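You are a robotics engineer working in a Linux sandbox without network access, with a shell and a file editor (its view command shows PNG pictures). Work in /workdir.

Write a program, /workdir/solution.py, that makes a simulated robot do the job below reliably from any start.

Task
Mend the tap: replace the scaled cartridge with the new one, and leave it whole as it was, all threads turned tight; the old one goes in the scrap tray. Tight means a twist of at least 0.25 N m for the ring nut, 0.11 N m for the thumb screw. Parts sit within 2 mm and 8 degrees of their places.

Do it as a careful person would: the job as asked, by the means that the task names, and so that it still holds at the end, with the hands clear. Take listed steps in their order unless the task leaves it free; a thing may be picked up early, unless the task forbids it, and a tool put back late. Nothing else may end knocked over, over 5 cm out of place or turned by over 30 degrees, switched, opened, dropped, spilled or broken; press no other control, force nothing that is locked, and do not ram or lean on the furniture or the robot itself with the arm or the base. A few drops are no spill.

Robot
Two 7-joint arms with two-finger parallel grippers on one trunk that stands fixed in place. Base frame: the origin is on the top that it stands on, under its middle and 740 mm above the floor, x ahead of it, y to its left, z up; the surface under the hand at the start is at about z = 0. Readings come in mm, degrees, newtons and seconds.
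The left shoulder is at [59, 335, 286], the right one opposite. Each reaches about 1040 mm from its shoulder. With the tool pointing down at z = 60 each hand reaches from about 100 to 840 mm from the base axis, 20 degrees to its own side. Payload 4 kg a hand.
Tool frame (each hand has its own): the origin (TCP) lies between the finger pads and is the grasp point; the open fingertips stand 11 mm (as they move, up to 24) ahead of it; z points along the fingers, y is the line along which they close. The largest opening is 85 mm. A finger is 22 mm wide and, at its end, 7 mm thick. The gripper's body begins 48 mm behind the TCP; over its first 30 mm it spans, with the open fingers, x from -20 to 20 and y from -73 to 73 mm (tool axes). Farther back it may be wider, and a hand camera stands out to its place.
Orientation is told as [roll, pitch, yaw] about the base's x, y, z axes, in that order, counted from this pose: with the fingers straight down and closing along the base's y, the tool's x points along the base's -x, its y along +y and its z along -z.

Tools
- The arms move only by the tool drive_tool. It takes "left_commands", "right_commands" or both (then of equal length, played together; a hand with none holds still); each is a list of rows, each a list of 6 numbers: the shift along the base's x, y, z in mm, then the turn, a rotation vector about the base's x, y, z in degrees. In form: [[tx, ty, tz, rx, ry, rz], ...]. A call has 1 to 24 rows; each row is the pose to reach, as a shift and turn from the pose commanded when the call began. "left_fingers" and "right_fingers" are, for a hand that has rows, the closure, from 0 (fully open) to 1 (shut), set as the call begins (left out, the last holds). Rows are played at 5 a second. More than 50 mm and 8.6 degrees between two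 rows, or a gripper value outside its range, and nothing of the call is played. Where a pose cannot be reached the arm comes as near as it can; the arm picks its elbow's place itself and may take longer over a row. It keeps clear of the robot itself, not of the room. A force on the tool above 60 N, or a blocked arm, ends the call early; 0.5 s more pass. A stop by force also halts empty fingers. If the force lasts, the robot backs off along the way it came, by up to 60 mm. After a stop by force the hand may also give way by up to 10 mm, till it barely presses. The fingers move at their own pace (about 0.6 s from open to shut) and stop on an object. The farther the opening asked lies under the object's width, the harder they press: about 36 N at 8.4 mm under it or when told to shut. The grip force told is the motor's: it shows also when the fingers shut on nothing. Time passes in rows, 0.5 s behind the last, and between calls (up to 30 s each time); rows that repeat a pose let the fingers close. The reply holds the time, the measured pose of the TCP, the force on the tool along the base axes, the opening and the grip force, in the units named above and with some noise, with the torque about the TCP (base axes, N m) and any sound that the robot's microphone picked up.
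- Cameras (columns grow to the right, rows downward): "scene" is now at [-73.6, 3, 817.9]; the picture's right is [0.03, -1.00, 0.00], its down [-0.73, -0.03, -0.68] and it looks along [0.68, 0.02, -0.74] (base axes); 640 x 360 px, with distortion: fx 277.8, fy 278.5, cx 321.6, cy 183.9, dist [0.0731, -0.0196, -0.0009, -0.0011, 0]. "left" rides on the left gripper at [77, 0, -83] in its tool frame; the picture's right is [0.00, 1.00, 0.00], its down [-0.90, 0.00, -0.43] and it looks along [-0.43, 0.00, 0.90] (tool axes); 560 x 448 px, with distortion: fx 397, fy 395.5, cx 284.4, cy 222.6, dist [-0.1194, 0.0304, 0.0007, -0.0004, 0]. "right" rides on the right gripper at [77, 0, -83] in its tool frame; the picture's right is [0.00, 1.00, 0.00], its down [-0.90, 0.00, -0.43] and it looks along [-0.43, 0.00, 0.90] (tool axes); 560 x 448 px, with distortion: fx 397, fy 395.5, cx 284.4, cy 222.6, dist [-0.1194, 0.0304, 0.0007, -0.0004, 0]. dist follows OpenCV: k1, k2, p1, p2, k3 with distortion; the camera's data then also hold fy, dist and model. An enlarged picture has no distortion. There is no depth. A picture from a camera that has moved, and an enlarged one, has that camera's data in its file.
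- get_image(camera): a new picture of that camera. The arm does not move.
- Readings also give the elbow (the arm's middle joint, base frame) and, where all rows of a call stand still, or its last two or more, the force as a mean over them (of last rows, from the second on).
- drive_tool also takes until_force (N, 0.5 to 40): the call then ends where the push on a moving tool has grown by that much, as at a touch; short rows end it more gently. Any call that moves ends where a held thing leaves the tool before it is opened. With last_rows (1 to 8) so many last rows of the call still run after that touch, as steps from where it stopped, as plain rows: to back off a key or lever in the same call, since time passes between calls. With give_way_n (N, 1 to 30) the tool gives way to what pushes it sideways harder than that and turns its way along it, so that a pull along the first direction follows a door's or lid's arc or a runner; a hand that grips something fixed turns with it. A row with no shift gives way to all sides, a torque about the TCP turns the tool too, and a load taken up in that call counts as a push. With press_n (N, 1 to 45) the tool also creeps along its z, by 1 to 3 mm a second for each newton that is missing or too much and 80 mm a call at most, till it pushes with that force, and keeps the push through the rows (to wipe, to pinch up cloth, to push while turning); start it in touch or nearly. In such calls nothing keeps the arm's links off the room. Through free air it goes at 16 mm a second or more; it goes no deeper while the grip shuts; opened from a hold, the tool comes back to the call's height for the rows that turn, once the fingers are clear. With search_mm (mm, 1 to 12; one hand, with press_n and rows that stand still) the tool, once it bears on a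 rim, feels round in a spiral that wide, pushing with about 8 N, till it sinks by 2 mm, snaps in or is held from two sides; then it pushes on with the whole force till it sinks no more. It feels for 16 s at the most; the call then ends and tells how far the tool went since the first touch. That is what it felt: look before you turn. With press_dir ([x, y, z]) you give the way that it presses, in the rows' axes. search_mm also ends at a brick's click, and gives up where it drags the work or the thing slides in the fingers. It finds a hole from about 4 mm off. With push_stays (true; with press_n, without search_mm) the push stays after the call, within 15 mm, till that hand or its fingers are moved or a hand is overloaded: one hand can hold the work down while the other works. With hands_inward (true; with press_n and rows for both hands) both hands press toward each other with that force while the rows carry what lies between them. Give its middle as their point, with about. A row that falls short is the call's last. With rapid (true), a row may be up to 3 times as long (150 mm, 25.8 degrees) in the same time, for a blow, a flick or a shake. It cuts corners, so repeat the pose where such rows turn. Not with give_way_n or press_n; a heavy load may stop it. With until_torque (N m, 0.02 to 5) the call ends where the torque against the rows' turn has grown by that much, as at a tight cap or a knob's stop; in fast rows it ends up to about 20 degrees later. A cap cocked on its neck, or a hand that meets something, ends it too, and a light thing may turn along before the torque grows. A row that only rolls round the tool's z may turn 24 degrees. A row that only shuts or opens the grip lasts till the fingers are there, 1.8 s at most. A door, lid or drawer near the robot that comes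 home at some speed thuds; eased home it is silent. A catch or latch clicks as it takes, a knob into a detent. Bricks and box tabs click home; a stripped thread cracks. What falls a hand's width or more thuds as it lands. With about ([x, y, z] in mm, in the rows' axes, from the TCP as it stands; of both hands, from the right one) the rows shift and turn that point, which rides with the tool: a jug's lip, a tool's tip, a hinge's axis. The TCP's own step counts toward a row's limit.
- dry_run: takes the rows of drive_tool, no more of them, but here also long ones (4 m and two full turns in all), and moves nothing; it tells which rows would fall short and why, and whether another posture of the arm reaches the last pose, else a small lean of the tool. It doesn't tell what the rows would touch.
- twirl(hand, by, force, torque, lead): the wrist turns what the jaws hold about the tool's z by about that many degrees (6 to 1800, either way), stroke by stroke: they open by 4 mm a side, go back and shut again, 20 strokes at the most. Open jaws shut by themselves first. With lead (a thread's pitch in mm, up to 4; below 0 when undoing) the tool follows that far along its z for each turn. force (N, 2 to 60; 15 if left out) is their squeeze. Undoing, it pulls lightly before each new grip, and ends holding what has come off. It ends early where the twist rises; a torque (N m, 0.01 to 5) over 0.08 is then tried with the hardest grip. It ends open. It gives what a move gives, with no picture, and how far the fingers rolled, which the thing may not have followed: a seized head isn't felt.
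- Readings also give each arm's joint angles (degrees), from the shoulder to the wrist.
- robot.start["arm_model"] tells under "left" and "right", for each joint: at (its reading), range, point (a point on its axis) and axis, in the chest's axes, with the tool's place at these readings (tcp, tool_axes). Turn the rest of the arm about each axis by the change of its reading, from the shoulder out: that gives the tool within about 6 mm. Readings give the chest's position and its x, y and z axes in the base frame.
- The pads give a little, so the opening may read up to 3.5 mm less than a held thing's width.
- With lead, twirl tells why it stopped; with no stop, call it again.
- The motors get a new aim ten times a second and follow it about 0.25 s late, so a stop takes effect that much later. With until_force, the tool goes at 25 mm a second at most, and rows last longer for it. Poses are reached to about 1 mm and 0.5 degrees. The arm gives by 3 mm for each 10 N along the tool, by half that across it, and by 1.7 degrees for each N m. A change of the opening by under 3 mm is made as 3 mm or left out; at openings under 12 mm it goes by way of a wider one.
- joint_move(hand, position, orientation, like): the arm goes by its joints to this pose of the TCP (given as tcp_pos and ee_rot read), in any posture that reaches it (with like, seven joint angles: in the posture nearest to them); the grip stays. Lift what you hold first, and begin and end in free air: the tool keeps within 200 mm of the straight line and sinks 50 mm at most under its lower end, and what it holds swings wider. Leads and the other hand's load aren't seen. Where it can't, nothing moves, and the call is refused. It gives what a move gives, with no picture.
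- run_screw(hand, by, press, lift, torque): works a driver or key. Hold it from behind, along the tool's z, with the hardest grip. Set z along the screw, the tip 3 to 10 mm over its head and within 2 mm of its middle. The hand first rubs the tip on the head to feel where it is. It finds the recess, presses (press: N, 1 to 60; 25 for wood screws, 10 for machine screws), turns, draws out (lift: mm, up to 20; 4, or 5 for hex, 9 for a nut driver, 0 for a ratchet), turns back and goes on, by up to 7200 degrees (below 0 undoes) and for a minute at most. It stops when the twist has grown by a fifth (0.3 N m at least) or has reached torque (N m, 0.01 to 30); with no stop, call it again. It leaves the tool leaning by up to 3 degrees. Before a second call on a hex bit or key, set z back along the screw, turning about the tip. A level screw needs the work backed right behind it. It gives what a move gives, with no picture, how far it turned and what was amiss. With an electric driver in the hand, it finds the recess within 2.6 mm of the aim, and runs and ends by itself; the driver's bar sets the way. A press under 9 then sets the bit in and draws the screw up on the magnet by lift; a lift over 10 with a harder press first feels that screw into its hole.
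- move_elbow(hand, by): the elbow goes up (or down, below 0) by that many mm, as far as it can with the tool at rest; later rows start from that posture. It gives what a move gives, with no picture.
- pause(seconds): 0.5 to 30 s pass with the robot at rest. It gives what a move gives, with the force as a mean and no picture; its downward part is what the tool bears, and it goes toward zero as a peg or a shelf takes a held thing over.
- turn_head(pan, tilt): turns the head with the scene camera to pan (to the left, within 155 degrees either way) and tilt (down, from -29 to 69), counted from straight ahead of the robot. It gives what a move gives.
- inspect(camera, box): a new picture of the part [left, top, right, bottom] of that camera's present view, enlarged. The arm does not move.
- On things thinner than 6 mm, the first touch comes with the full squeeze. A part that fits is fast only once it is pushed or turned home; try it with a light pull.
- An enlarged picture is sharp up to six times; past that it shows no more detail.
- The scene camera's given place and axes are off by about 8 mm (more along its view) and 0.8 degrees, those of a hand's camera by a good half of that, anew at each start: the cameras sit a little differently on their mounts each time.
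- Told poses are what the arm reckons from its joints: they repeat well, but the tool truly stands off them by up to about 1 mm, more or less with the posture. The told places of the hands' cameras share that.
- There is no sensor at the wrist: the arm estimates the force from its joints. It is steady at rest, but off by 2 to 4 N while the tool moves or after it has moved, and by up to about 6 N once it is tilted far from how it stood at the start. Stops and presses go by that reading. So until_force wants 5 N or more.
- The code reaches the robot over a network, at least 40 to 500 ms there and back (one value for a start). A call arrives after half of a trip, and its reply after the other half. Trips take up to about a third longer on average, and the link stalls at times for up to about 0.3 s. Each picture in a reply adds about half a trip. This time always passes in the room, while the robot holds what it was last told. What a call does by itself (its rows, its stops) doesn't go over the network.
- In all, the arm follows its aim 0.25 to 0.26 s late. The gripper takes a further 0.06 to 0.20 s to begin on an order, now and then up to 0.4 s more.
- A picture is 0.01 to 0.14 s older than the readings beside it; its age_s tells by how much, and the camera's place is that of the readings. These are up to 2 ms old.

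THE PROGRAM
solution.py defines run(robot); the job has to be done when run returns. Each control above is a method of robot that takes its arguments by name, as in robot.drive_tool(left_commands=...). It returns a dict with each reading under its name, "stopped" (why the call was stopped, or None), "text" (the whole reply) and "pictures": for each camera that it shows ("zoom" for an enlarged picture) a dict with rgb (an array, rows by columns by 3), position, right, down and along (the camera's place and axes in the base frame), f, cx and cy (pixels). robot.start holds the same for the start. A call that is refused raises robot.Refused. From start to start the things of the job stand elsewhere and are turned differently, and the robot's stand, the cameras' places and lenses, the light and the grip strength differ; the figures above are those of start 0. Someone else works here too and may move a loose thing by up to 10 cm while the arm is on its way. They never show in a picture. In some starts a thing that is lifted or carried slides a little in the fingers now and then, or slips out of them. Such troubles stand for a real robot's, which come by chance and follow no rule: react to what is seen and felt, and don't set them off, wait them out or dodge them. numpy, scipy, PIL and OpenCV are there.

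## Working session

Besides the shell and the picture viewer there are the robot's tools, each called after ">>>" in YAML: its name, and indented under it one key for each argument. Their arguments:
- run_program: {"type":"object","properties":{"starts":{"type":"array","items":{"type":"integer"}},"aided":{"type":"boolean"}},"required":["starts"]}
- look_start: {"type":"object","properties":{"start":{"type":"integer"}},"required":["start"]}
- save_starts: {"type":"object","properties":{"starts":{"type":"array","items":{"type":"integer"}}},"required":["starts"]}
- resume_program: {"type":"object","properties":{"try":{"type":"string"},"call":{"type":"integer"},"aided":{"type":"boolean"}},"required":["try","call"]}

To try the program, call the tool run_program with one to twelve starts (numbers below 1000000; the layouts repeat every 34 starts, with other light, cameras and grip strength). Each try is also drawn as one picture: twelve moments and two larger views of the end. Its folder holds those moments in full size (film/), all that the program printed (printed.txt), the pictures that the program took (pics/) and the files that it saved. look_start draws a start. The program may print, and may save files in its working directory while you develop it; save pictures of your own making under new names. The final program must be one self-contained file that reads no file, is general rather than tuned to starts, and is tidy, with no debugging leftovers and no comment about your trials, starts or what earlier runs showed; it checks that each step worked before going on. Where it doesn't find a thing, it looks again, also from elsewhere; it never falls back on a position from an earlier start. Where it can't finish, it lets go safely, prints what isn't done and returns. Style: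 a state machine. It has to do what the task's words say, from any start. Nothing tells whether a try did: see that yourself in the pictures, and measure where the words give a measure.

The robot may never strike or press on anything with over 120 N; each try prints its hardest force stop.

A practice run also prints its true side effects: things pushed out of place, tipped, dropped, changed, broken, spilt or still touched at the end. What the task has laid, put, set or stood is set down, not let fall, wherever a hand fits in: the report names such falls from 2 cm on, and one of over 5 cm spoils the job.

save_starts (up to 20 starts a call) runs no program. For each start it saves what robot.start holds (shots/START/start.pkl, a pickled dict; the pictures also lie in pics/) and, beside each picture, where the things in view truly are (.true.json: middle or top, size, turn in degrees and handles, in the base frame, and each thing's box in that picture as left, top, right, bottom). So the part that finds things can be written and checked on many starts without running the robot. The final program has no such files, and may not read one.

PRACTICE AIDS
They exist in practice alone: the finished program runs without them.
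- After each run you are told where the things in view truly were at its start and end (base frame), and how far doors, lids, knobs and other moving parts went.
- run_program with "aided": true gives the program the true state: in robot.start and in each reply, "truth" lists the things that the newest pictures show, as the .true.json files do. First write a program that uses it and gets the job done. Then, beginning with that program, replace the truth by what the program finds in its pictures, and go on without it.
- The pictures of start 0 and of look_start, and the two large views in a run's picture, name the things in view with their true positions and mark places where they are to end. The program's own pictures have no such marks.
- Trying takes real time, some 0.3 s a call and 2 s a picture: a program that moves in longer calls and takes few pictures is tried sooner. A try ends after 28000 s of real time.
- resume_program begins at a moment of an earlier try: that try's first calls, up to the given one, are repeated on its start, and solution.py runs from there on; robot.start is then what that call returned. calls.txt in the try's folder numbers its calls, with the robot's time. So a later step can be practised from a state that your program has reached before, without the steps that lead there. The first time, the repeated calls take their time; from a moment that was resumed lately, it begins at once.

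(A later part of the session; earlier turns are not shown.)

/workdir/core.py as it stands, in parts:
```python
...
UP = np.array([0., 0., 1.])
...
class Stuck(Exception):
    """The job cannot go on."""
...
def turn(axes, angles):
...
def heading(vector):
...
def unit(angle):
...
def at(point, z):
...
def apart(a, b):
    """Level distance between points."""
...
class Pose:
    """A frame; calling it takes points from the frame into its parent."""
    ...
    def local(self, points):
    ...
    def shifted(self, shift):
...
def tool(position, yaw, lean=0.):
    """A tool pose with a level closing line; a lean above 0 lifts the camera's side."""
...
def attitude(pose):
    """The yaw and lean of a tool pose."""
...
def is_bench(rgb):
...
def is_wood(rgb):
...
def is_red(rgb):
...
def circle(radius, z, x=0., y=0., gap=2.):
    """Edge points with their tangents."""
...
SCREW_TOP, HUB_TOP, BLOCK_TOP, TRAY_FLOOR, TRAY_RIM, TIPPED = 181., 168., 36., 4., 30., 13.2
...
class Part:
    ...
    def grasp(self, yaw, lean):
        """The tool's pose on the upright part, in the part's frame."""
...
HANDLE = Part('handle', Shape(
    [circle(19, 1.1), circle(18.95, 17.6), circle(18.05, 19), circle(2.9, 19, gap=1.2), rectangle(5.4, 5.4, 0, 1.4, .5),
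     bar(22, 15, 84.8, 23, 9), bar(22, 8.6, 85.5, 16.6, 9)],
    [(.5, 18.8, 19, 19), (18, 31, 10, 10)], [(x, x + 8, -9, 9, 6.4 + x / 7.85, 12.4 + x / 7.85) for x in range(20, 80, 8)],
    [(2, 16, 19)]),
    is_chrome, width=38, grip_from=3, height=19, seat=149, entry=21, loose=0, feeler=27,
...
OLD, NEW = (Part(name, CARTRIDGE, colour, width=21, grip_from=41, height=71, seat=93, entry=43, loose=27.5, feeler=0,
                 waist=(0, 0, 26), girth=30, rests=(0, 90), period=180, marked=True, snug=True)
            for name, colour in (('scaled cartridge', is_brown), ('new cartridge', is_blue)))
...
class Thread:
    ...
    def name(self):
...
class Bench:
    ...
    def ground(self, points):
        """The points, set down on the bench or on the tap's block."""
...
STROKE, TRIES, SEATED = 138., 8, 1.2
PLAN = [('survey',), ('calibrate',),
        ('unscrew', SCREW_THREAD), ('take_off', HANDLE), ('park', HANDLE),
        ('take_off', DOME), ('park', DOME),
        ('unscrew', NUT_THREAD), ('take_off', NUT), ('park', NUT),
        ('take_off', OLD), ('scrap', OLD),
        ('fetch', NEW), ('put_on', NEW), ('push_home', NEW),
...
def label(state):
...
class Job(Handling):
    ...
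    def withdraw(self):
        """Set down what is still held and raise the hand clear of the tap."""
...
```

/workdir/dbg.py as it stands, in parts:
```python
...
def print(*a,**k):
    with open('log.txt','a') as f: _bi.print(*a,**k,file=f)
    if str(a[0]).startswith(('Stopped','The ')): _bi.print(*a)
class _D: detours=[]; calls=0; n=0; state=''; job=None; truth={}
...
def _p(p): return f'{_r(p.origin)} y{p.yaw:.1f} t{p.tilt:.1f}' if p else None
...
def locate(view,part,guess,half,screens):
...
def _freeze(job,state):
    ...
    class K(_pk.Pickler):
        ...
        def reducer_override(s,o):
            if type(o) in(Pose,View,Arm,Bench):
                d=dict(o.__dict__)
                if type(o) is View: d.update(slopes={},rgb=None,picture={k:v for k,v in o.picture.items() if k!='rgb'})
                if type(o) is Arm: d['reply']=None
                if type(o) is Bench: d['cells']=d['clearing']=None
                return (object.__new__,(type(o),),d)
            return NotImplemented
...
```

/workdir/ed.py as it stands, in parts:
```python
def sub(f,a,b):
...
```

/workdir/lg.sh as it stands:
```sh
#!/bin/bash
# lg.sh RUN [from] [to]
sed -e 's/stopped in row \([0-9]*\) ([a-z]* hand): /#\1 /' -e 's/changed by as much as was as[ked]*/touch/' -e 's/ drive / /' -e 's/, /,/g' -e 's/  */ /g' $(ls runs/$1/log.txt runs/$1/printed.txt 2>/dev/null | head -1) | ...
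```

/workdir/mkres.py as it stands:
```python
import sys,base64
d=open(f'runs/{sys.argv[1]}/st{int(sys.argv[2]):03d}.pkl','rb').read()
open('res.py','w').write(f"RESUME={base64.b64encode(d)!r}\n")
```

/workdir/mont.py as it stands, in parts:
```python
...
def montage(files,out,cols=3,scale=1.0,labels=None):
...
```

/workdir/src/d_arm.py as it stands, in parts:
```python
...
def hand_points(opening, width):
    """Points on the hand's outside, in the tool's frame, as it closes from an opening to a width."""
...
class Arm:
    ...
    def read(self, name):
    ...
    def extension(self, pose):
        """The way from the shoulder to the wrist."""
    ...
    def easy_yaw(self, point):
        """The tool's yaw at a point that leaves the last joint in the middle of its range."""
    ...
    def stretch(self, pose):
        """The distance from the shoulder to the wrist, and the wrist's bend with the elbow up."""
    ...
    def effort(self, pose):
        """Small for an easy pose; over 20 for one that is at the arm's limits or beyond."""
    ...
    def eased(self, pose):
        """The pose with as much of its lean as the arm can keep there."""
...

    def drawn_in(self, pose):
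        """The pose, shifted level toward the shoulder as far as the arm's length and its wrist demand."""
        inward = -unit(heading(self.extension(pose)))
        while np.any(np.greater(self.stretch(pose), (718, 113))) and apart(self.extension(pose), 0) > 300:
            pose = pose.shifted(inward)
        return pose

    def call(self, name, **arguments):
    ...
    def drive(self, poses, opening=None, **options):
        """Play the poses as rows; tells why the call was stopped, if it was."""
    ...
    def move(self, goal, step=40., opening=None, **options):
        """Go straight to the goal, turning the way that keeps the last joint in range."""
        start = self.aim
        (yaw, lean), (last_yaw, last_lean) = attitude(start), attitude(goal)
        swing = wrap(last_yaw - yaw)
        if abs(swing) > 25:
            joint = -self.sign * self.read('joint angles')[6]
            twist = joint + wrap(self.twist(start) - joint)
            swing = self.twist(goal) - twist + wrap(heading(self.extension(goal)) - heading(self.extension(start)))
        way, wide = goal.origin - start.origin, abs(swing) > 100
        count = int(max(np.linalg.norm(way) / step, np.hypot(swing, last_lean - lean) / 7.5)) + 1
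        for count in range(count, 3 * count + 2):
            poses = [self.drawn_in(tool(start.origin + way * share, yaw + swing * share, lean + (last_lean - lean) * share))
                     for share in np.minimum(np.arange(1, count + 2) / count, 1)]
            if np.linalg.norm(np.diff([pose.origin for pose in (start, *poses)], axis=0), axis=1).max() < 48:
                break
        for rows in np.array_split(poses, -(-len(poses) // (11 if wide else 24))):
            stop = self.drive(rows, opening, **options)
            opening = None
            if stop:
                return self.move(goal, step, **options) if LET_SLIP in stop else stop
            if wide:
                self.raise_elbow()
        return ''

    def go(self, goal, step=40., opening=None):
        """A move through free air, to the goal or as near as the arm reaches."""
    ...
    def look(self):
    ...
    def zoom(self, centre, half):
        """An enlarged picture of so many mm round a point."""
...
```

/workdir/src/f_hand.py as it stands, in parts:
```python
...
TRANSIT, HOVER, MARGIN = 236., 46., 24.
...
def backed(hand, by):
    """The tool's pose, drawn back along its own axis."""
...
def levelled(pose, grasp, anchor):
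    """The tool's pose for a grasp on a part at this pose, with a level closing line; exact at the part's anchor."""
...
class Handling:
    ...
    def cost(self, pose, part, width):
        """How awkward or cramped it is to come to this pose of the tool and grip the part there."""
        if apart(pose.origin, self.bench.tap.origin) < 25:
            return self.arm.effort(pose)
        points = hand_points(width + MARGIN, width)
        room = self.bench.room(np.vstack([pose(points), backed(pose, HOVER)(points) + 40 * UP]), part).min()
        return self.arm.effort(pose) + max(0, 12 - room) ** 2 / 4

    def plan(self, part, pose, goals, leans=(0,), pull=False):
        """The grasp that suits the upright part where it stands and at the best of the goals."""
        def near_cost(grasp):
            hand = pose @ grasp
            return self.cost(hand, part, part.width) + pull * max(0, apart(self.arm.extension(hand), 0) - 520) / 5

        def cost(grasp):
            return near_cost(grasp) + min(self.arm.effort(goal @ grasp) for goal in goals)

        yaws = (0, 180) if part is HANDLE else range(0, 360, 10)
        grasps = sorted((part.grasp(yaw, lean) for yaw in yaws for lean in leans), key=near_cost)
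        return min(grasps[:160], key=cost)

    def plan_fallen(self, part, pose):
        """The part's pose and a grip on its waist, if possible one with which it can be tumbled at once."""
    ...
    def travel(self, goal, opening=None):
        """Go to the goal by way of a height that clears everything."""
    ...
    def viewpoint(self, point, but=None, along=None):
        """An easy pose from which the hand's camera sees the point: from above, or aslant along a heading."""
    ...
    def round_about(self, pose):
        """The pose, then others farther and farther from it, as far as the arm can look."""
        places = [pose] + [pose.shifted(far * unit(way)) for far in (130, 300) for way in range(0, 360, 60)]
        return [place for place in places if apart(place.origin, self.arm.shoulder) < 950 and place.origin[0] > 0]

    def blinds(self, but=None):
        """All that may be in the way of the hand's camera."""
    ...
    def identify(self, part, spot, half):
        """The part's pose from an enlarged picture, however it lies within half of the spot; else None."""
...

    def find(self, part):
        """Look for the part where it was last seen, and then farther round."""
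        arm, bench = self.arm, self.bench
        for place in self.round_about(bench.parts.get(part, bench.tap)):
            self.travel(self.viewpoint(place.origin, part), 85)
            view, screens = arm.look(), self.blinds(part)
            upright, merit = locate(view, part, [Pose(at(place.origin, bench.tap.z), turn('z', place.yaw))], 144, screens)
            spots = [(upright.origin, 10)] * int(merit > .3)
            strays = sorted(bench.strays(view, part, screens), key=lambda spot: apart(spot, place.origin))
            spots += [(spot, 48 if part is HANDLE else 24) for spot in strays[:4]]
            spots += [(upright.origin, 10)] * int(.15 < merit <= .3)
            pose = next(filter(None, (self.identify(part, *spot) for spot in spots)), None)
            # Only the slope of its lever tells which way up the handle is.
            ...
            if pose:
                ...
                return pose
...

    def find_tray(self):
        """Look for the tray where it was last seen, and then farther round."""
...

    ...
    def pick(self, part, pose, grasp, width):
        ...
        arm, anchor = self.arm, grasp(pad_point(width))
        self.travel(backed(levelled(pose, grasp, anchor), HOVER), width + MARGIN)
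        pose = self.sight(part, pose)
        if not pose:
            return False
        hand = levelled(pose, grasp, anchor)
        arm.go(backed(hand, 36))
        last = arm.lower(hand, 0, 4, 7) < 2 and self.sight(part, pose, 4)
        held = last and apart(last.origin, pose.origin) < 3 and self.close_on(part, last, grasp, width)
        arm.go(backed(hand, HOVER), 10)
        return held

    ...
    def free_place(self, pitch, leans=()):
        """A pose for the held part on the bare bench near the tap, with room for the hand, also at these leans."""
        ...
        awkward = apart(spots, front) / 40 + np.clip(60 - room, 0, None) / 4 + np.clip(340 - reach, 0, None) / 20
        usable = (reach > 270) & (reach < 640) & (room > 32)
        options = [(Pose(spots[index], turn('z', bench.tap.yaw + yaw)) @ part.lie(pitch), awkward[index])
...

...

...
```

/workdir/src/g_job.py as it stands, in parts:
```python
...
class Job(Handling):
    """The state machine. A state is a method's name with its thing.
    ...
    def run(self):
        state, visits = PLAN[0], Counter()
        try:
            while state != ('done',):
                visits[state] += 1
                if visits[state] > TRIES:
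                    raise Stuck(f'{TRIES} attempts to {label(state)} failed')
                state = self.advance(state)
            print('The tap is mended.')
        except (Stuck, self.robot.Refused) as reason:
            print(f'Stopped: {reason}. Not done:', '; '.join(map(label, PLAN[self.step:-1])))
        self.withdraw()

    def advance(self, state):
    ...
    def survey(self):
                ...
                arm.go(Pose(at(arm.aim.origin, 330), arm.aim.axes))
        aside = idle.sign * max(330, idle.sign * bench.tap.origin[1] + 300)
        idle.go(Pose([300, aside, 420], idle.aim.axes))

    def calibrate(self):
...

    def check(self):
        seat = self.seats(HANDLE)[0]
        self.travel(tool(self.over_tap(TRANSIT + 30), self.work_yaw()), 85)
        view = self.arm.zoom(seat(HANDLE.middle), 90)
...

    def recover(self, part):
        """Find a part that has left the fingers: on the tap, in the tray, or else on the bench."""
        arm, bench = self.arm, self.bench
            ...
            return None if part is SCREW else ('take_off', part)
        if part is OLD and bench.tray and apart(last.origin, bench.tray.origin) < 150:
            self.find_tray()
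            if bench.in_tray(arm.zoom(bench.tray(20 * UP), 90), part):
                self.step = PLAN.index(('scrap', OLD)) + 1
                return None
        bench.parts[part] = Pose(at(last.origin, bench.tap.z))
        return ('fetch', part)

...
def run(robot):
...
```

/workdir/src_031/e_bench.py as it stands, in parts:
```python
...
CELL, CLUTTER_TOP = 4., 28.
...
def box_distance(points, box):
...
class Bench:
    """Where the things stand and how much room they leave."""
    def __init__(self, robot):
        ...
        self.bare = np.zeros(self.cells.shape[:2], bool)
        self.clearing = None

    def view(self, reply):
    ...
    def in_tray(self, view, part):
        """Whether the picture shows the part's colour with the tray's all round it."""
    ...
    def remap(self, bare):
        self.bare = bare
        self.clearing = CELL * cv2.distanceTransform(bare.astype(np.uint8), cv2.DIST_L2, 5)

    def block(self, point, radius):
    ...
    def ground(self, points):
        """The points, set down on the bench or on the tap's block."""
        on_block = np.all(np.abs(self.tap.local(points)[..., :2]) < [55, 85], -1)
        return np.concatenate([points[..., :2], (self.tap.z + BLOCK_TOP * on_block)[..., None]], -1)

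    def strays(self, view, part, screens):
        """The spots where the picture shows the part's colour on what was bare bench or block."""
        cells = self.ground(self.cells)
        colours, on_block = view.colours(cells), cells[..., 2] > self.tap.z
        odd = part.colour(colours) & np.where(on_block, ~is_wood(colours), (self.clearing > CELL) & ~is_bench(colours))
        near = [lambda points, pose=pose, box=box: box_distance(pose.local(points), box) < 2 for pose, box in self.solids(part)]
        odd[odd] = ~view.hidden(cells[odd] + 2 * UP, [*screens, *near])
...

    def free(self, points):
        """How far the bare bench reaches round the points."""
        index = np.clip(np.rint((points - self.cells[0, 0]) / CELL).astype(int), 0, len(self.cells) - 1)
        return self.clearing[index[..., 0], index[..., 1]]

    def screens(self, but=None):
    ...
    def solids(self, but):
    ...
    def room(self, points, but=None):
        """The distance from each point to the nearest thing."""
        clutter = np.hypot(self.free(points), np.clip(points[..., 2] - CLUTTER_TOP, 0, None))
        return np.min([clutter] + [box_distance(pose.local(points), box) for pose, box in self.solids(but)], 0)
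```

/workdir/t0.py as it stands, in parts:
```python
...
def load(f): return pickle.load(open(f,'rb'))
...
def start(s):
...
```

View /workdir/o.png

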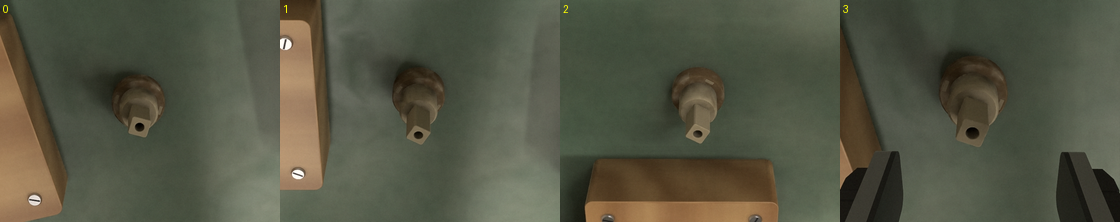

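```bash
cd /workdir && python3 - <<'E'
from ed import sub
s=open('src/f_hand.py').read()
a=s.index('    def find(self, part):'); b=s.index('    def find_tray(self):')
s=s[:a]+'''    def suspects(self, part, place):
        """The spots in the camera's view where the part may lie, the likeliest first; each with its doubt in mm."""
        view, screens = self.arm.look(), self.blinds(part)
        guess = Pose(at(place.origin, self.bench.tap.z), turn('z', place.yaw))
        upright, merit = locate(view, part, [guess], 144, screens)
        strays = sorted(self.bench.strays(view, part, screens), key=lambda spot: apart(spot, place.origin))
        spots = [(spot, 48 if part is HANDLE else 24) for spot in strays[:4]]
        if merit > .15:
            spots.insert(0 if merit > .3 else len(spots), (upright.origin, 10))
        return spots

    def find(self, part):
        """Look for the part where it was last seen, and then farther round."""
        bench = self.bench
        for place in self.round_about(bench.parts.get(part, bench.tap)):
            lookout = self.viewpoint(place.origin, part)
            self.travel(lookout, 85)
            for spot, half in self.suspects(part, place):
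                pose = self.identify(part, spot, half)
                # Only the slope of its lever tells which way up the handle is.
                if pose and (part is HANDLE or apart(pose.origin, place.origin) > 40):
                    self.travel(self.viewpoint(pose.origin, part, pose.yaw if part is HANDLE else None))
                    pose = self.identify(part, bench.ground(pose(part.middle)), 10)
                    if not pose:
                        self.travel(lookout)
                if pose:
                    bench.parts[part] = pose
                    return pose
        raise Stuck(f'the {part.name} is nowhere to be seen')

'''+s[b:]
open('src/f_hand.py','w').write(s)
E
cat > drops.py <<'E'
import os as _os
_rng=np.random.default_rng(int.from_bytes(_os.urandom(4),'little'))
def _drop(j,spot,z):
    arm=j.arm; part=j.part
    j.travel(arm.eased(Pose(at(spot,TRANSIT),tool(spot,arm.easy_yaw(spot)+_rng.uniform(-60,60),attitude(arm.aim)[1]).axes)))
    y,l=attitude(arm.aim)
    arm.go(tool(at(arm.aim.origin,z),y,l+_rng.uniform(*TILT)))
    print('    INJECT',part.name,_p(arm.pose@j.held))
    way=unit(_rng.uniform(0,360))*_rng.uniform(0,12)
    arm.holding=False; arm.drive([arm.aim.shifted(way*k) for k in range(1,6)],85); arm.holding=True
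def _until(j,state,goal):
    n=Counter()
    while True:
        n[state]+=1
        if n[state]>TRIES: raise Stuck('tries '+label(state))
        print(f"== {label(state)} c{_D.calls} t{j.arm.reply['clock']:.0f}"); _D.state=label(state)
        try: d=getattr(j,state[0])(*state[1:])
        except Dropped: d=('recover',j.part)
        if not d and state==goal: return sum(n.values())
        state=d or goal
TILT=(10,45)
def drop_tests(j,parts,near=0.):
    res=[]; dead=set()
    for part in parts:
        if part in dead: continue
        try:
            _until(j,('fetch',part),('fetch',part))
            if _rng.random()<near: spot,z=j.bench.tap([_rng.uniform(-10,40),_rng.choice([-1,1])*_rng.uniform(20,60),0]),TRANSIT
            else: spot,z=j.free_place(0).origin+unit(_rng.uniform(0,360))*_rng.uniform(0,30),_rng.uniform(130,TRANSIT)
            _drop(j,spot,z); t0=j.arm.reply['clock']
            n=_until(j,('recover',part),('fetch',part)); res.append(f"{part.name[:6]} ok {n} {j.arm.reply['clock']-t0:.0f}s")
            _until(j,('park',part),('park',part))
        except (Stuck,j.robot.Refused) as e:
            res.append(f'{part.name[:6]} FAIL c{_D.calls} {e}'); dead.add(part); print('FAIL',e); j.withdraw()
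    _bi.print(res)
E
grep '^== ' runs/031_start8/log.txt | cut -c1-45 | tr '\n' ';'; echo; grep '^== ' runs/031_start33/log.txt | cut -c1-45 | tr '\n' ';'
python3 mkres.py 031_start8 $(grep '^== scrap' runs/031_start8/log.txt | sed 's/.* c\([0-9]*\) .*/\1/')
cat > exp.py <<'E'
def EXPERIMENT(j):
    _drop(j,j.free_place(0).origin,150)
    _until(j,('recover',OLD),('scrap',OLD))
    j.step=PLAN.index(('fetch',NEW))
    drop_tests(j,[NEW,NEW,NEW,NEW])
E
./build.sh dbg.py res.py drops.py exp.py
```

```text
== survey c0 ;== calibrate c1 t0 j[17.0, 9.0, -23.0, 86.0, ;== unscrew the thumb screw c28 t50 j[31.0, 53;== take off the handle c83 t231 j[19.0, 61.0,;== park the handle c91 t246 j[30.0, 53.0, -11;== take off the dome cover c102 t262 j[17.0, ;== park the dome cover c109 t280 j[35.0, 34.0;== unscrew the ring nut c120 t296 j[-3.0, 32.;== take off the ring nut c160 t418 j[18.0, 62;== park the ring nut c168 t436 j[31.0, 53.0, ;== take off the scaled cartridge c179 t452 j[;== scrap the scaled cartridge c187 t473 j[22.;== fetch the new cartridge c199 t492 j[20.0, ;== put on the new cartridge c212 t514 j[29.0,;== push home the new cartridge c220 t529 j[30;== fetch the ring nut c226 t540 j[30.0, 54.0,;== put on the ring nut c239 t560 j[22.0, 32.0;== tighten the ring nut c247 t577 j[31.0, 55.;== fetch the dome cover c286 t700 j[21.0, 58.;== put on the dome cover c304 t730 j[5.0, 40.;== push home the dome cover c312 t748 j[26.0,;== fetch the handle c323 t765 j[28.0, 54.0, -;== put on the handle c336 t806 j[11.0, 56.0, ;== tighten the thumb screw c344 t822 j[27.0, ;== check c385 t949 j[25.0, 56.0, -29.0, 40.0,;
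== survey c0 ;== calibrate c1 t0 j[-17.0, 8.0, 23.0, 91.0, ;== unscrew the thumb screw c29 t51 j[6.0, 10.;== take off the handle c59 t156 j[-40.0, 30.0;== park the handle c68 t174 j[13.0, 11.0, -2.;== take off the dome cover c79 t190 j[47.0, 3;== park the dome cover c86 t208 j[9.0, 11.0, ;== unscrew the ring nut c97 t224 j[41.0, 46.0;== take off the ring nut c123 t299 j[-34.0, 3;== park the ring nut c132 t317 j[-9.0, 13.0, ;== take off the scaled cartridge c143 t332 j[;== scrap the scaled cartridge c151 t351 j[-10;== fetch the new cartridge c163 t371 j[-38.0,;== put on the new cartridge c177 t394 j[46.0,;== push home the new cartridge c186 t410 j[15;== fetch the ring nut c192 t421 j[15.0, 11.0,;== put on the ring nut c205 t438 j[-6.0, 30.0;== tighten the ring nut c213 t454 j[13.0, 16.;== fetch the dome cover c252 t568 j[-4.0, 15.;== put on the dome cover c266 t592 j[39.0, 47;== push home the dome cover c274 t609 j[11.0,;== fetch the handle c284 t624 j[12.0, 10.0, -;== put on the handle c299 t650 j[52.0, 33.0, ;== tighten the thumb screw c307 t665 j[14.0, ;== check c350 t797 j[-17.0, 13.0, -36.0, 114.;
```

>>> resume_program:
  try: "031_start8"
  call: 187
  aided: true

```text
start 8: the program ran to its end; ended at 1149 s after 320 calls; force stops 0; side effects: none; picture: runs/035_start8/film.png
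truly, at the start (base frame, mm): new cartridge middle [492.0, -90.0, 36.0], turned -67.0 degrees; mixer handle middle [600.0, -3.0, 162.0], turned 0.0 degrees; dome cover middle [600.0, 30.0, 131.0], turned 0.0 degrees; thumb screw middle [600.0, 30.0, 169.0], turned 0.0 degrees; scrap top [890.0, 0.0, 4.0], turned 0.0 degrees; cartridge holder middle [385.0, 0.0, 9.0], turned 0.0 degrees; tap leaflet middle [565.0, 298.0, 133.0], turned 12.0 degrees
truly, at the end (base frame, mm): new cartridge middle [459.0, -277.0, 5.0], turned 26.0 degrees; mixer handle middle [644.0, -178.0, 13.0], turned -30.0 degrees; ring nut middle [406.0, -149.0, 10.0], turned -5.0 degrees; dome cover middle [510.0, -195.0, 15.0], turned 0.0 degrees; thumb screw middle [660.0, -149.0, 20.0], turned 70.0 degrees; scaled cartridge middle [858.0, -20.0, 39.0], turned 61.0 degrees; scrap top [886.0, 0.0, 4.0], turned -1.0 degrees; tap leaflet middle [565.0, 298.0, 133.0], turned 12.0 degrees
['new ca ok 6 106s', 'new ca ok 6 123s', 'new ca FAIL c502 the new cartridge is nowhere to be seen']
detours: []
```

```bash
cd /workdir && ./lg.sh 035_start8 | grep -v '^ locate\|^ strays\|^ tray' | cut -c1-150 | head -90
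```

```text
 INJECT scaled cartridge [595.7,-313.3,93.0] y-90.8 t24.9
 [484] p[543.0,-292.7,150.1] r[0.1,59.7,132.2] F[0.3,0.6,2.6] w85.2 heard: thud 
== recover the scaled cartridge c193 t484
== fetch the scaled cartridge c194 t487
 identify [595.0,-366.0,1.0] [575.0,-344.5,16.4] y-54.2 t90.5 [0.12,0.52,0.13,0.51] true [595.0,-373.0,15.0] y33.0 t90
 sight [575.3,-344.7,16.4] y-55.3 t90.7 [0.55] true [595.0,-373.0,15.0] y33.0 t90
 sight [575.2,-344.5,16.3] y-53.0 t90.4 [0.53] true [595.0,-373.0,15.0] y33.0 t90
 close True 29.6 33.5 [-236.6,-0.6] ([-25.93,-0.0,17.51],[-179.9,89.7,-180.0])
== stand up the scaled cartridge c209 t517
 held [-25.93,0.13,17.84] [-150.8,89.7,150.8] => [564.3,-300.2,54.7] y-70.6 t90.1 [0.55,0.55] true [600.0,-299.0,54.0] y90.0 t90
 [531] p[591.4,-300.9,33.8] r[0.0,-0.2,179.6] F[-1.3,0.2,3.0] w29.6 #11 touch 
 sight [565.5,-297.5,15.5] y-22.3 t90.1 [0.6] true [601.0,-297.0,15.0] y90.0 t90
 close True 29.2 33.8 [-179.4,-31.9] ([-22.13,-0.0,30.86],[-179.9,58.2,-180.0])
== stand up the scaled cartridge c221 t540
== park the scaled cartridge c221 t540
 held [-21.99,-0.0,30.93] [179.8,58.1,-179.8] => [600.5,-301.0,40.2] y-180.0 t0.5 [0.61,0.61] true [601.0,-300.0,75.0] y34.0 t0
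 [554] p[586.9,-300.2,36.4] r[-0.5,58.1,179.6] F[0.0,0.5,2.7] w29.6 #12 touch 
 sight [599.8,-299.4,0.6] y-179.8 t0.0 [0.56] true [600.0,-299.0,36.0] y34.0 t0
== scrap the scaled cartridge c231 t562
== fetch the scaled cartridge c231 t562
 [564] p[549.3,-300.6,71.9] r[0.8,57.5,-179.3] F[0.5,0.8,3.3] w54.4 OUT OF REACH
 [565] p[550.0,-300.1,81.2] r[0.7,57.1,-179.4] F[-0.2,0.1,2.3] w54.4 OUT OF REACH
 UNTANGLE [-78.0,-2.0,-80.0,130.0,-5.0,-6.0,2.0]
 identify [598.0,-297.0,1.0] [600.3,-300.5,0.6] y33.3 t0.0 [0.62,0.12] true [600.0,-299.0,36.0] y34.0 t0
 UNTANGLE [3.0,39.0,0.0,44.0,-0.0,97.0,-3.0]
 sight [600.4,-300.4,0.6] y33.9 t0.0 [0.7] true [600.0,-299.0,36.0] y34.0 t0
 sight [600.2,-300.4,0.6] y33.8 t0.0 [0.69] true [600.0,-299.0,36.0] y34.0 t0
 close True 20.7 34.0 [-186.0,20.0] ([-17.19,0.0,65.15],[39.8,20.0,180.0])
== scrap the scaled cartridge c253 t628
 held [-17.53,-0.2,65.52] [39.0,20.0,-179.6] => [793.5,-42.1,168.6] y59.4 t1.0 [0.79,0.79] true [793.0,-42.0,204.0] y60.0 t1
 [644] p[820.3,-32.0,95.4] r[0.2,20.1,-159.1] F[1.2,-1.5,1.2] w20.7 #17 touch 
 [646] p[820.5,-31.5,95.4] r[0.1,20.0,-159.1] F[1.2,-0.5,1.8] w20.7 #6 touch 
== scrap the scaled cartridge c262 t646
 held [-17.96,-0.18,65.35] [38.9,20.6,-179.6] => [792.3,-38.6,168.2] y59.9 t1.1 [0.79,0.79] true [792.0,-38.0,203.0] y60.0 t1
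 [659] p[822.4,-26.8,98.4] r[0.2,20.7,-159.1] F[-0.5,0.3,2.2] w20.7 #13 touch 
 [662] p[822.7,-26.7,98.3] r[0.2,21.0,-159.1] F[-1.0,0.6,1.3] w20.7 #7 touch 
== scrap the scaled cartridge c271 t662
 held [-19.09,-0.21,65.05] [38.7,21.9,-179.7] => [795.6,-40.0,167.7] y59.6 t1.7 [0.8,0.8] true [797.0,-39.0,203.0] y60.0 t1
 [676] p[829.8,-26.5,94.7] r[-0.2,21.9,-158.8] F[-0.1,-0.1,1.8] w20.7 #14 touch 
 [678] p[829.8,-26.7,94.7] r[0.6,22.1,-158.5] F[1.1,-0.2,0.7] w20.7 #6 touch 
== scrap the scaled cartridge c280 t678
 held [-20.66,-0.66,63.96] [37.2,24.2,-179.1] => [800.8,-34.7,169.0] y58.8 t2.7 [0.78,0.79] true [802.0,-34.0,203.0] y60.0 t3
 [695] p[843.7,-19.1,71.7] r[0.0,24.5,-157.7] F[-0.8,0.1,1.2] w20.7 #12 touch 
 in tray True [858.0,-20.0,39.0] y61.0 t13
== fetch the new cartridge c292 t699
 marks -0.83
 identify [492.0,-91.0,1.0] [492.1,-91.2,0.6] y113.4 t0.0 [0.8,0.21] true [492.0,-90.0,36.0] y-67.0 t0
 sight [492.6,-91.0,0.6] y113.6 t0.0 [0.72] true [492.0,-90.0,36.0] y-67.0 t0
 sight [492.7,-90.9,0.6] y112.4 t0.0 [0.69] true [492.0,-90.0,36.0] y-67.0 t0
 close True 20.7 33.6 [-186.5,-0.1] ([0.0,0.0,65.2],[118.9,-0.2,-180.0])
 INJECT new cartridge [603.7,-285.0,118.0] y126.7 t39.0
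 [730] p[565.2,-290.6,168.9] r[0.2,38.8,-166.4] F[0.6,0.6,1.4] w85.2 heard: thud 
== recover the new cartridge c308 t730
== fetch the new cartridge c309 t732
 identify [601.0,-322.0,1.0] None [0.19,0.2,0.22,0.38] true [615.0,-322.0,15.0] y97.0 t90
 identify [609.0,-323.0,1.0] [579.5,-327.1,16.8] y68.6 t90.4 [0.17,0.71] true [615.0,-322.0,15.0] y97.0 t90
 identify [615.0,-323.0,1.0] [579.3,-327.0,16.6] y70.7 t90.2 [0.22,0.67] true [615.0,-322.0,15.0] y97.0 t90
 sight [579.7,-326.9,17.2] y72.5 t90.4 [0.74] true [615.0,-322.0,15.0] y97.0 t90
 sight [579.8,-326.9,16.5] y94.5 t90.1 [0.73] true [615.0,-322.0,15.0] y97.0 t90
 close True 29.9 34.2 [-173.6,-0.5] ([-26.27,0.0,18.35],[178.4,89.5,180.0])
== stand up the new cartridge c324 t758
 held [-26.53,0.14,18.73] [-173.0,89.6,171.4] => [564.3,-300.5,55.5] y79.8 t90.3 [0.76,0.76] true [600.0,-299.0,54.0] y90.0 t90
 [770] p[591.6,-300.2,34.9] r[0.2,-0.2,-179.9] F[-0.9,0.8,0.5] w29.9 #11 touch 
 sight [565.1,-303.1,15.3] y-93.2 t90.0 [0.73] true [600.0,-302.0,15.0] y90.0 t90
 close True 29.2 34.1 [-179.9,-32.0] ([-22.38,0.0,31.18],[-179.4,58.0,180.0])
== stand up the new cartridge c336 t780
== park the new cartridge c336 t780
 held [-22.16,0.05,31.19] [-179.4,57.8,-179.9] => [600.6,-300.8,40.6] y179.7 t0.6 [0.7,0.7] true [601.0,-300.0,75.0] y100.0 t0
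 [794] p[586.5,-300.4,36.9] r[-0.1,57.9,179.1] F[-0.2,1.0,2.6] w29.2 #11 touch 
 sight [600.1,-300.5,0.6] y-170.5 t0.0 [0.79] true [601.0,-300.0,36.0] y100.0 t0
== fetch the new cartridge c346 t801
 UNTANGLE [4.0,-1.0,-3.0,122.0,27.0,14.0,-31.0]
 marks -0.87
 identify [600.0,-300.0,1.0] [601.0,-301.0,0.6] y100.2 t0.0 [0.78,0.22] true [601.0,-300.0,36.0] y100.0 t0
 sight [600.9,-300.9,0.6] y100.3 t0.0 [0.7] true [601.0,-300.0,36.0] y100.0 t0
 sight [600.7,-301.0,0.6] y99.4 t0.0 [0.67] true [601.0,-300.0,36.0] y100.0 t0
 close True 20.7 33.8 [-199.8,-0.1] ([-0.01,-0.0,65.2],[119.2,-0.1,-180.0])
== park the new cartridge c361 t836
 held [0.1,0.12,65.31] [118.5,-0.2,-180.0] => [570.2,-285.5,39.9] y89.6 t1.0 [0.68,0.68] true [570.0,-285.0,75.0] y91.0 t0
 [847] p[571.0,-285.8,66.0] r[-0.1,-0.3,151.6] F[-0.1,0.1,0.8] w20.7 #11 touch 
 sight [570.8,-285.8,0.6] y91.6 t0.0 [0.72] true [571.0,-285.0,36.0] y92.0 t0
== fetch the new cartridge c371 t851
 marks -0.88
 identify [571.0,-286.0,1.0] [570.6,-286.2,0.6] y91.3 t0.0 [0.77,0.22] true [571.0,-285.0,36.0] y92.0 t0
 sight [570.5,-285.9,0.6] y91.9 t0.0 [0.73] true [571.0,-285.0,36.0] y92.0 t0
 sight [570.5,-285.9,0.6] y92.1 t0.0 [0.7] true [571.0,-285.0,36.0] y92.0 t0
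 close True 20.7 33.6 [-208.2,0.1] ([0.31,0.0,64.8],[120.3,0.0,-180.0])
 INJECT new cartridge [594.4,-290.8,108.0] y99.3 t19.2
 [878] p[567.6,-279.6,169.2] r[0.1,19.2,160.3] F[0.4,-0.1,0.6] w85.2 heard: thud 
== recover the new cartridge c387 t878
```

```bash
cd /workdir && python3 - <<'E'
from ed import sub
sub('d_arm.py','''    def drawn_in(self, pose):
        """The pose, shifted level toward the shoulder as far as the arm's length and its wrist demand."""
        inward = -unit(heading(self.extension(pose)))
        while np.any(np.greater(self.stretch(pose), (718, 113))) and apart(self.extension(pose), 0) > 300:
            pose = pose.shifted(inward)
        return pose
''','''    def within_reach(self, pose):
        """The pose, shifted level toward the shoulder or away from it as far as the arm's joints demand."""
        outward = unit(heading(self.extension(pose)))
        while np.any(np.greater(self.stretch(pose), (718, 113))) and apart(self.extension(pose), 0) > 300:
            pose = pose.shifted(-outward)
        while self.stretch(pose)[0] < 255:
            pose = pose.shifted(outward)
        return pose
''')
s=open('src/d_arm.py').read().replace('self.drawn_in(','self.within_reach('); open('src/d_arm.py','w').write(s)
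sub('f_hand.py','''        points = hand_points(width + MARGIN, width)
        room = self.bench.room(np.vstack([pose(points), backed(pose, HOVER)(points) + 40 * UP]), part).min()
        return self.arm.effort(pose) + max(0, 12 - room) ** 2 / 4
''','''        points, hover = hand_points(width + MARGIN, width), backed(pose, HOVER)
        room = self.bench.room(np.vstack([pose(points), hover(points) + 40 * UP]), part).min()
        return max(self.arm.effort(pose), self.arm.effort(hover)) + max(0, 12 - room) ** 2 / 4
''')
sub('f_hand.py','''        def near_cost(grasp):
            hand = pose @ grasp
            return self.cost(hand, part, part.width) + pull * max(0, apart(self.arm.extension(hand), 0) - 520) / 5

        def cost(grasp):
            return near_cost(grasp) + min(self.arm.effort(goal @ grasp) for goal in goals)

        yaws = (0, 180) if part is HANDLE else range(0, 360, 10)
        grasps = sorted((part.grasp(yaw, lean) for yaw in yaws for lean in leans), key=near_cost)
        return min(grasps[:160], key=cost)
''','''        def cost(grasp):
            hand = pose @ grasp
            leverage = pull * max(0, apart(self.arm.extension(hand), 0) - 520) / 5
            return self.cost(hand, part, part.width) + leverage + min(self.arm.effort(goal @ grasp) for goal in goals)

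        yaws = (0, 180) if part is HANDLE else range(0, 360, 10)
        return min((part.grasp(yaw, lean) for yaw in yaws for lean in leans), key=cost)
''')
sub('f_hand.py','''        self.travel(backed(levelled(pose, grasp, anchor), HOVER), width + MARGIN)
''','''        hand = levelled(pose, grasp, anchor)
        if apart(arm.within_reach(hand).origin, hand.origin) > 3:
            raise Stuck(f'the {part.name} lies out of reach')
        self.travel(backed(hand, HOVER), width + MARGIN)
''')
sub('f_hand.py','''usable = (reach > 270) & (reach < 640) & (room > 32)''','''usable = (reach > 270) & (reach < 640) & (room > 32) & (bench.free(spots) > 0)''')
sub('e_bench.py','''        """The points, set down on the bench or on the tap's block."""
        on_block = np.all(np.abs(self.tap.local(points)[..., :2]) < [55, 85], -1)
        return np.concatenate([points[..., :2], (self.tap.z + BLOCK_TOP * on_block)[..., None]], -1)
''','''        """The points, set down on the bench, on the tap's block or in the tray."""
        on_block = np.all(np.abs(self.tap.local(points)[..., :2]) < [55, 85], -1)
        z = self.tap.z + BLOCK_TOP * on_block + TRAY_FLOOR * (self.into_tray(points) > 0)
        return np.concatenate([points[..., :2], z[..., None]], -1)

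    def into_tray(self, points):
        """How far inside the tray's walls the points are."""
        return np.min([62, 47] - np.abs(self.tray.local(points)[..., :2]), -1) if self.tray else 0 * points[..., 0]
''')
sub('e_bench.py','''        """The spots where the picture shows the part's colour on what was bare bench or block."""
        cells = self.ground(self.cells)
        colours, on_block = view.colours(cells), cells[..., 2] > self.tap.z
        odd = part.colour(colours) & np.where(on_block, ~is_wood(colours), (self.clearing > CELL) & ~is_bench(colours))
''','''        """The spots where the picture shows the part's colour on what was bare bench, block or tray."""
        cells = self.ground(self.cells)
        colours = view.colours(cells)
        odd = part.colour(colours) & np.select([self.into_tray(cells) > 0, cells[..., 2] > self.tap.z, self.clearing > CELL],
                                               [~is_red(colours), ~is_wood(colours), ~is_bench(colours)], False)
''')
sub('e_bench.py','''        clutter = np.hypot(self.free(points), np.clip(points[..., 2] - CLUTTER_TOP, 0, None))
''','''        clutter = np.hypot(np.maximum(self.free(points), self.into_tray(points)), np.clip(points[..., 2] - CLUTTER_TOP, 0, None))
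''')
sub('g_job.py','''        state, visits = PLAN[0], Counter()
        try:
            while state != ('done',):
                visits[state] += 1
                if visits[state] > TRIES:
                    raise Stuck(f'{TRIES} attempts to {label(state)} failed')
                state = self.advance(state)
            print('The tap is mended.')
        except (Stuck, self.robot.Refused) as reason:
            print(f'Stopped: {reason}. Not done:', '; '.join(map(label, PLAN[self.step:-1])))
        self.withdraw()
''','''        state, visits, undone = PLAN[0], Counter(), []
        while state != ('done',):
            visits[state] += 1
            try:
                if visits[state] > TRIES:
                    raise Stuck(f'{TRIES} attempts to {label(state)} failed')
                state = self.advance(state)
            except (Stuck, self.robot.Refused) as reason:
                print(f'Stopped: {reason}.')
                self.withdraw()
                # The tap can still be put together if only the old cartridge is astray.
                astray = PLAN[self.step] == ('scrap', OLD) and not self.part
                undone += PLAN[self.step:self.step + 1 if astray else -1]
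                self.step += 1
                state = PLAN[self.step if astray else -1]
        print('Not done: ' + '; '.join(map(label, undone)) if undone else 'The tap is mended.')
''')
sub('g_job.py','''        if part is OLD and bench.tray and apart(last.origin, bench.tray.origin) < 150:
            self.find_tray()
            if bench.in_tray(arm.zoom(bench.tray(20 * UP), 90), part):
                self.step = PLAN.index(('scrap', OLD)) + 1
                return None
''','')
sub('g_job.py','''"""Find a part that has left the fingers: on the tap, in the tray, or else on the bench."""''','''"""Get back a part that has left the fingers: from the tap, or else from where it has fallen."""''')
sub('g_job.py','''    def check(self):
''','''    def check(self):
        """Raise the hand clear of the tap and see that the handle points along the spout."""
''')
s=open('dbg.py').read().replace("('Stopped','The ')","('Stopped','The ','Not done')"); open('dbg.py','w').write(s)
E
python3 mkres.py 031_start33 $(grep '^== fetch the handle' runs/031_start33/log.txt | sed 's/.* c\([0-9]*\) .*/\1/')
cat > exp.py <<'E'
def EXPERIMENT(j):
    _until(j,('fetch',HANDLE),('fetch',HANDLE))
    _drop(j,j.free_place(0).origin,200)
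    first=[('recover',HANDLE)]; adv=_advance
    Job.advance=lambda s,state:adv(s,first.pop() if first else state)
    j.step=PLAN.index(('put_on',HANDLE)); j.run()
E
./build.sh dbg.py res.py drops.py exp.py; grep '^== fetch the handle' runs/031_start33/log.txt
```

```text
== fetch the handle c284 t624 j[12.0, 10.0, -2.0, 114.0, 0.0, 56.0, -14.0]
```

>>> resume_program:
  try: "031_start33"
  call: 284
  aided: true

```text
start 33: the program ran to its end; ended at 697 s after 39 calls; force stops 0; side effects: none; picture: runs/036_start33/film.png
truly, at the start (base frame, mm): new cartridge middle [206.0, -81.0, 36.0], turned -75.0 degrees; mixer handle middle [347.0, -250.0, 162.0], turned -90.0 degrees; dome cover middle [380.0, -250.0, 131.0], turned -90.0 degrees; thumb screw middle [380.0, -250.0, 169.0], turned -90.0 degrees; scrap top [350.0, -540.0, 4.0], turned -90.0 degrees; scrap tray middle [350.0, -540.0, 15.0], turned -90.0 degrees; cartridge holder middle [350.0, -35.0, 9.0], turned -90.0 degrees
truly, at the end (base frame, mm): mixer handle middle [243.0, 85.0, 9.0], turned 143.0 degrees; dome cover middle [380.0, -250.0, 131.0], turned -126.0 degrees; thumb screw middle [762.0, 85.0, 10.0], turned 160.0 degrees; scaled cartridge middle [346.0, -533.0, 39.0], turned -140.0 degrees; scrap top [350.0, -540.0, 4.0], turned -90.0 degrees; cartridge holder middle [350.0, -35.0, 9.0], turned -90.0 degrees
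Stopped: the arm did not get through (out of reach).
Not done: put on the handle; tighten the thumb screw; check
detours: ['recover the handle>fetch']
```

```bash
cd /workdir && r=$(ls runs | tail -1); ./lg.sh $r | grep -v '^ locate\|^ tray' | cut -c1-160 | head -70
```

```text
== fetch the handle c284 t624
 strays [[219.0,8.0,-0.0],[344.0,-409.0,-0.0],[338.0,-184.0,36.0]]
 identify [245.0,21.0,-0.0] [245.2,20.7,-0.1] y-149.5 t0.0 [0.82,0.66] true [245.0,20.7,13.0] y-60.0 t0
 identify [245.0,21.0,-0.0] [244.8,20.2,-0.1] y-150.3 t0.0 [0.79,0.58] true [245.0,20.7,13.0] y-60.0 t0
 sight [245.2,20.7,-0.1] y-150.2 t0.0 [0.73] true [245.0,20.7,13.0] y-60.0 t0
 sight [245.2,20.6,-0.1] y-149.8 t0.0 [0.8] true [245.0,20.7,13.0] y-60.0 t0
 close True 38.1 35.8 [-150.2,-0.0] ([-0.03,-0.0,25.6],[-179.6,0.0,-180.0])
 INJECT handle [260.1,29.7,180.6] y-146.2 t43.6
 [664] p[235.2,22.8,200.1] r[0.1,43.7,-146.9] F[-0.1,1.8,0.8] w85.1 heard: thud 
== recover the handle c304 t664 j[80.0,12.0,-12.0,139.0,87.0,39.0,-135.0]
== fetch the handle c305 t666 j[80.0,12.0,-12.0,139.0,87.0,39.0,-135.0]
 strays [[252.0,96.0,-0.0],[351.0,-405.0,-0.0],[341.0,-181.0,36.0]]
 identify [262.0,112.0,-0.0] [263.1,112.6,19.6] y-125.8 t177.0 [0.59,0.8] true [243.0,85.0,9.0] y143.0 t176
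 [682] p[328.1,217.0,235.9] r[0.0,-0.1,-119.9] F[-1.4,1.2,-0.3] w85.1 OUT OF REACH
 UNTANGLE [64.0,46.0,1.0,31.0,-0.0,103.0,-3.0]
 [691] p[332.8,228.7,322.4] r[-0.6,0.4,-119.8] F[1.5,-2.2,3.0] w85.1 OUT OF REACH
Stopped: the arm did not get through (out of reach).
Not done: put on the handle; tighten the thumb screw; check
END {'new cartridge': '[381.0,-250.0,129.0] y-90.0 t0','mixer handle': '[243.0,85.0,9.0] y143.0 t176','dome cover': '[380.0,-250.0,131.0] y-126.0 t0','thumb scr
```

```bash
cd /workdir && python3 - <<'E'
import pickle
d=pickle.load(open('shots/0/start.pkl','rb'))
print(d['arm_model']['right']['range'], d['arm_model']['left']['range'])
E
tail -8 runs/036_start33/calls.txt | cut -c1-200; ls runs/036_start33/film | tr '\n' ' '
```

```text
[[-175.0, 175.0], [-126.0, 126.0], [-175.0, 175.0], [2.0, 145.0], [-175.0, 175.0], [-117.0, 117.0], [-175.0, 175.0]] [[-175.0, 175.0], [-126.0, 126.0], [-175.0, 175.0], [2.0, 145.0], [-175.0, 175.0], [-117.0, 117.0], [-175.0, 175.0]]
316 688.9 s drive_tool
317 690.0 s drive_tool
318 690.9 s drive_tool
319 692.3 s drive_tool
320 694.8 s drive_tool
321 696.4 s pause
322 696.6 s get_image
323 696.8 s get_image
00_0s.png 01_22s.png 02_66s.png 03_93s.png 04_136s.png 05_171s.png 06_237s.png 07_296s.png 08_410s.png 09_513s.png 10_673s.png 11_697s.png 
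```

View /workdir/runs/036_start33/film.png

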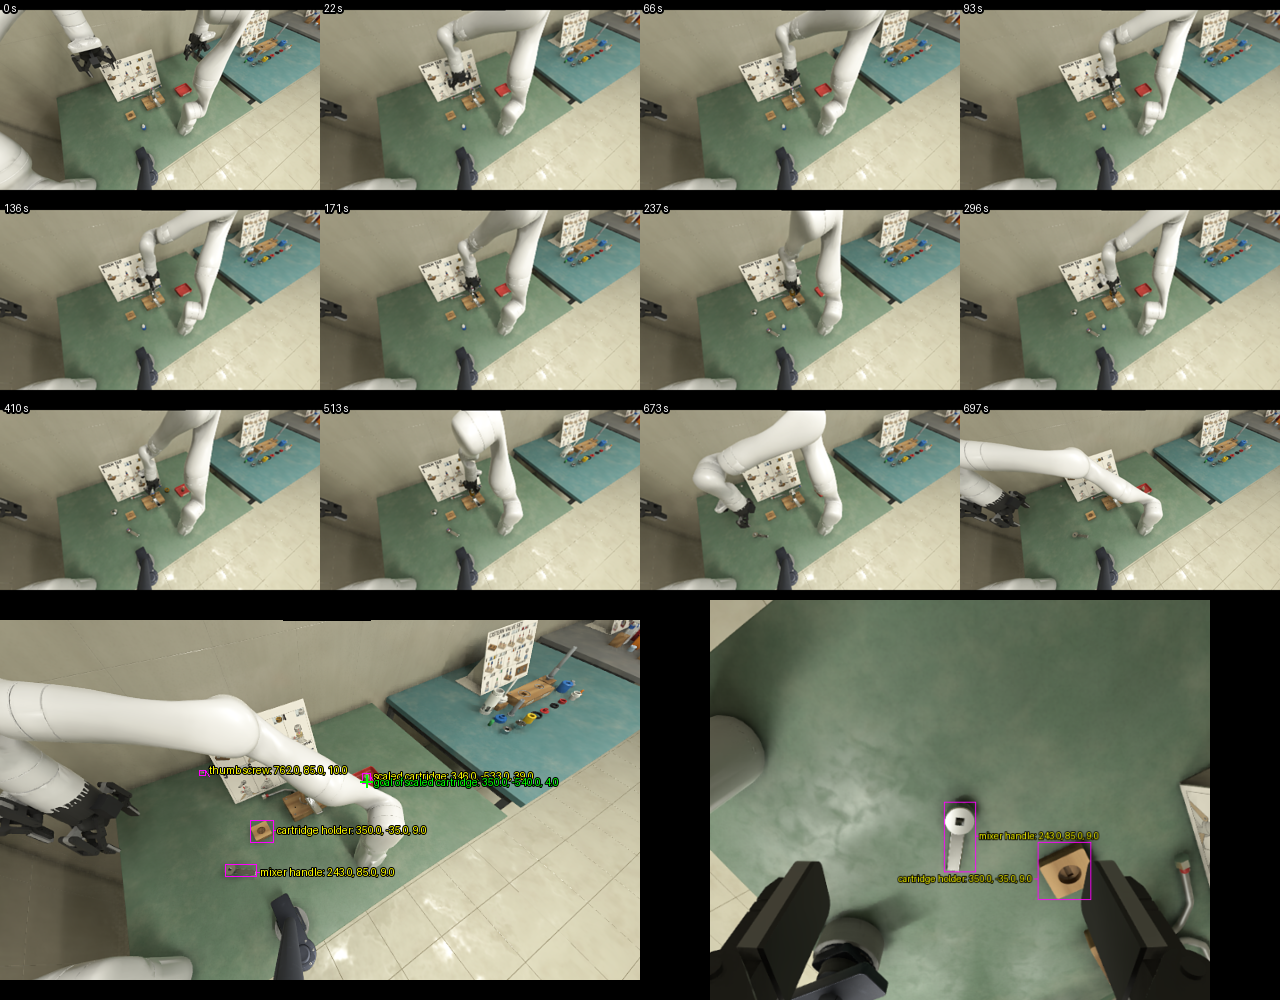

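```bash
cd /workdir && python3 - <<'E'
from ed import sub
sub('g_job.py','''        aside = idle.sign * max(330, idle.sign * bench.tap.origin[1] + 300)
        idle.go(Pose([300, aside, 420], idle.aim.axes))
''','''        idle.go(Pose([330, idle.sign * 540, 400], idle.aim.axes))
''')
sub('e_bench.py','''        self.clearing = None
''','''        self.clearing = self.extent = None
''')
sub('e_bench.py','''        self.bare = bare
        self.clearing = CELL * cv2.distanceTransform(bare.astype(np.uint8), cv2.DIST_L2, 5)
''','''        """Note how far the bare bench reaches round each cell, and how far it is to its rim, where a wall may stand."""
        top = (bare | (self.cells[..., 0] < 0)).astype(np.uint8)
        cv2.fillConvexPoly(top, cv2.convexHull(cv2.findNonZero(top)), 1)
        self.bare = bare
        self.clearing, self.extent = (CELL * cv2.distanceTransform(mask.astype(np.uint8), cv2.DIST_L2, 5) for mask in (bare, top))
''')
sub('e_bench.py','''    def free(self, points):
        """How far the bare bench reaches round the points."""
        index = np.clip(np.rint((points - self.cells[0, 0]) / CELL).astype(int), 0, len(self.cells) - 1)
        return self.clearing[index[..., 0], index[..., 1]]
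''','''    def cell(self, points):
        index = np.clip(np.rint((points - self.cells[0, 0]) / CELL).astype(int), 0, len(self.cells) - 1)
        return index[..., 0], index[..., 1]

    def free(self, points):
        """How far the bare bench reaches round the points."""
        return self.clearing[self.cell(points)]
''')
sub('e_bench.py','''        return np.min([clutter] + [box_distance(pose.local(points), box) for pose, box in self.solids(but)], 0)''','''        solids = [box_distance(pose.local(points), box) for pose, box in self.solids(but)]
        return np.min([clutter, self.extent[self.cell(points)], *solids], 0)''')
sub('f_hand.py','''        return [place for place in places if apart(place.origin, self.arm.shoulder) < 950 and place.origin[0] > 0]
''','''        return [place for place in places if place is pose or apart(place.origin, self.arm.shoulder) < 900
                and place.origin[0] > 50 and self.bench.extent[self.bench.cell(place.origin)] > 0]
''')
s=open('dbg.py').read().replace("d['cells']=d['clearing']=None","d['cells']=d['clearing']=d['extent']=None"); open('dbg.py','w').write(s)
E
./build.sh -n; cat > v3.py <<'E'
from t5 import *
import zlib,io,core
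def thaw(run,c=None):
    f=sorted(glob.glob(f'runs/{run}/st*.pkl'))[-1] if c is None else f'runs/{run}/st{c:03d}.pkl'
    names={k:v for k,v in vars(core).items() if isinstance(v,(Part,Thread,Shape)) or k in('Pose','View','Arm','Bench')}; names['robot']=None
    class K(pickle.Unpickler):
        def persistent_load(s,k): return names[k]
    d,state,_,_=K(io.BytesIO(zlib.decompress(open(f,'rb').read()))).load(); j=Job(None); j.__dict__.update(d)
    b=j.bench; b.cells=Bench(None).cells; b.remap(b.bare); return j,state
if __name__=='__main__':
  ims=[]
  for run in ('031_start8','031_start33','033_start36','033_start39','031_start15','031_start1'):
    j,_=thaw(run); b=j.bench; im=np.zeros(b.bare.shape+(3,),np.uint8); im[b.extent>0]=90; im[b.bare]=(0,160,0)
    im[(b.room(b.cells+236*UP)<25)&(b.extent>0)]=(200,0,0)
    for p in (b.tap,b.tray): cv2.circle(im,tuple(int(v) for v in b.cell(p.origin))[::-1],5,(255,255,0),-1)
    ims.append(np.ascontiguousarray(im[::-1,::-1]))
  montage(ims,'o.png',3,1)
E
python3 v3.py
```

```text
(no output)
```

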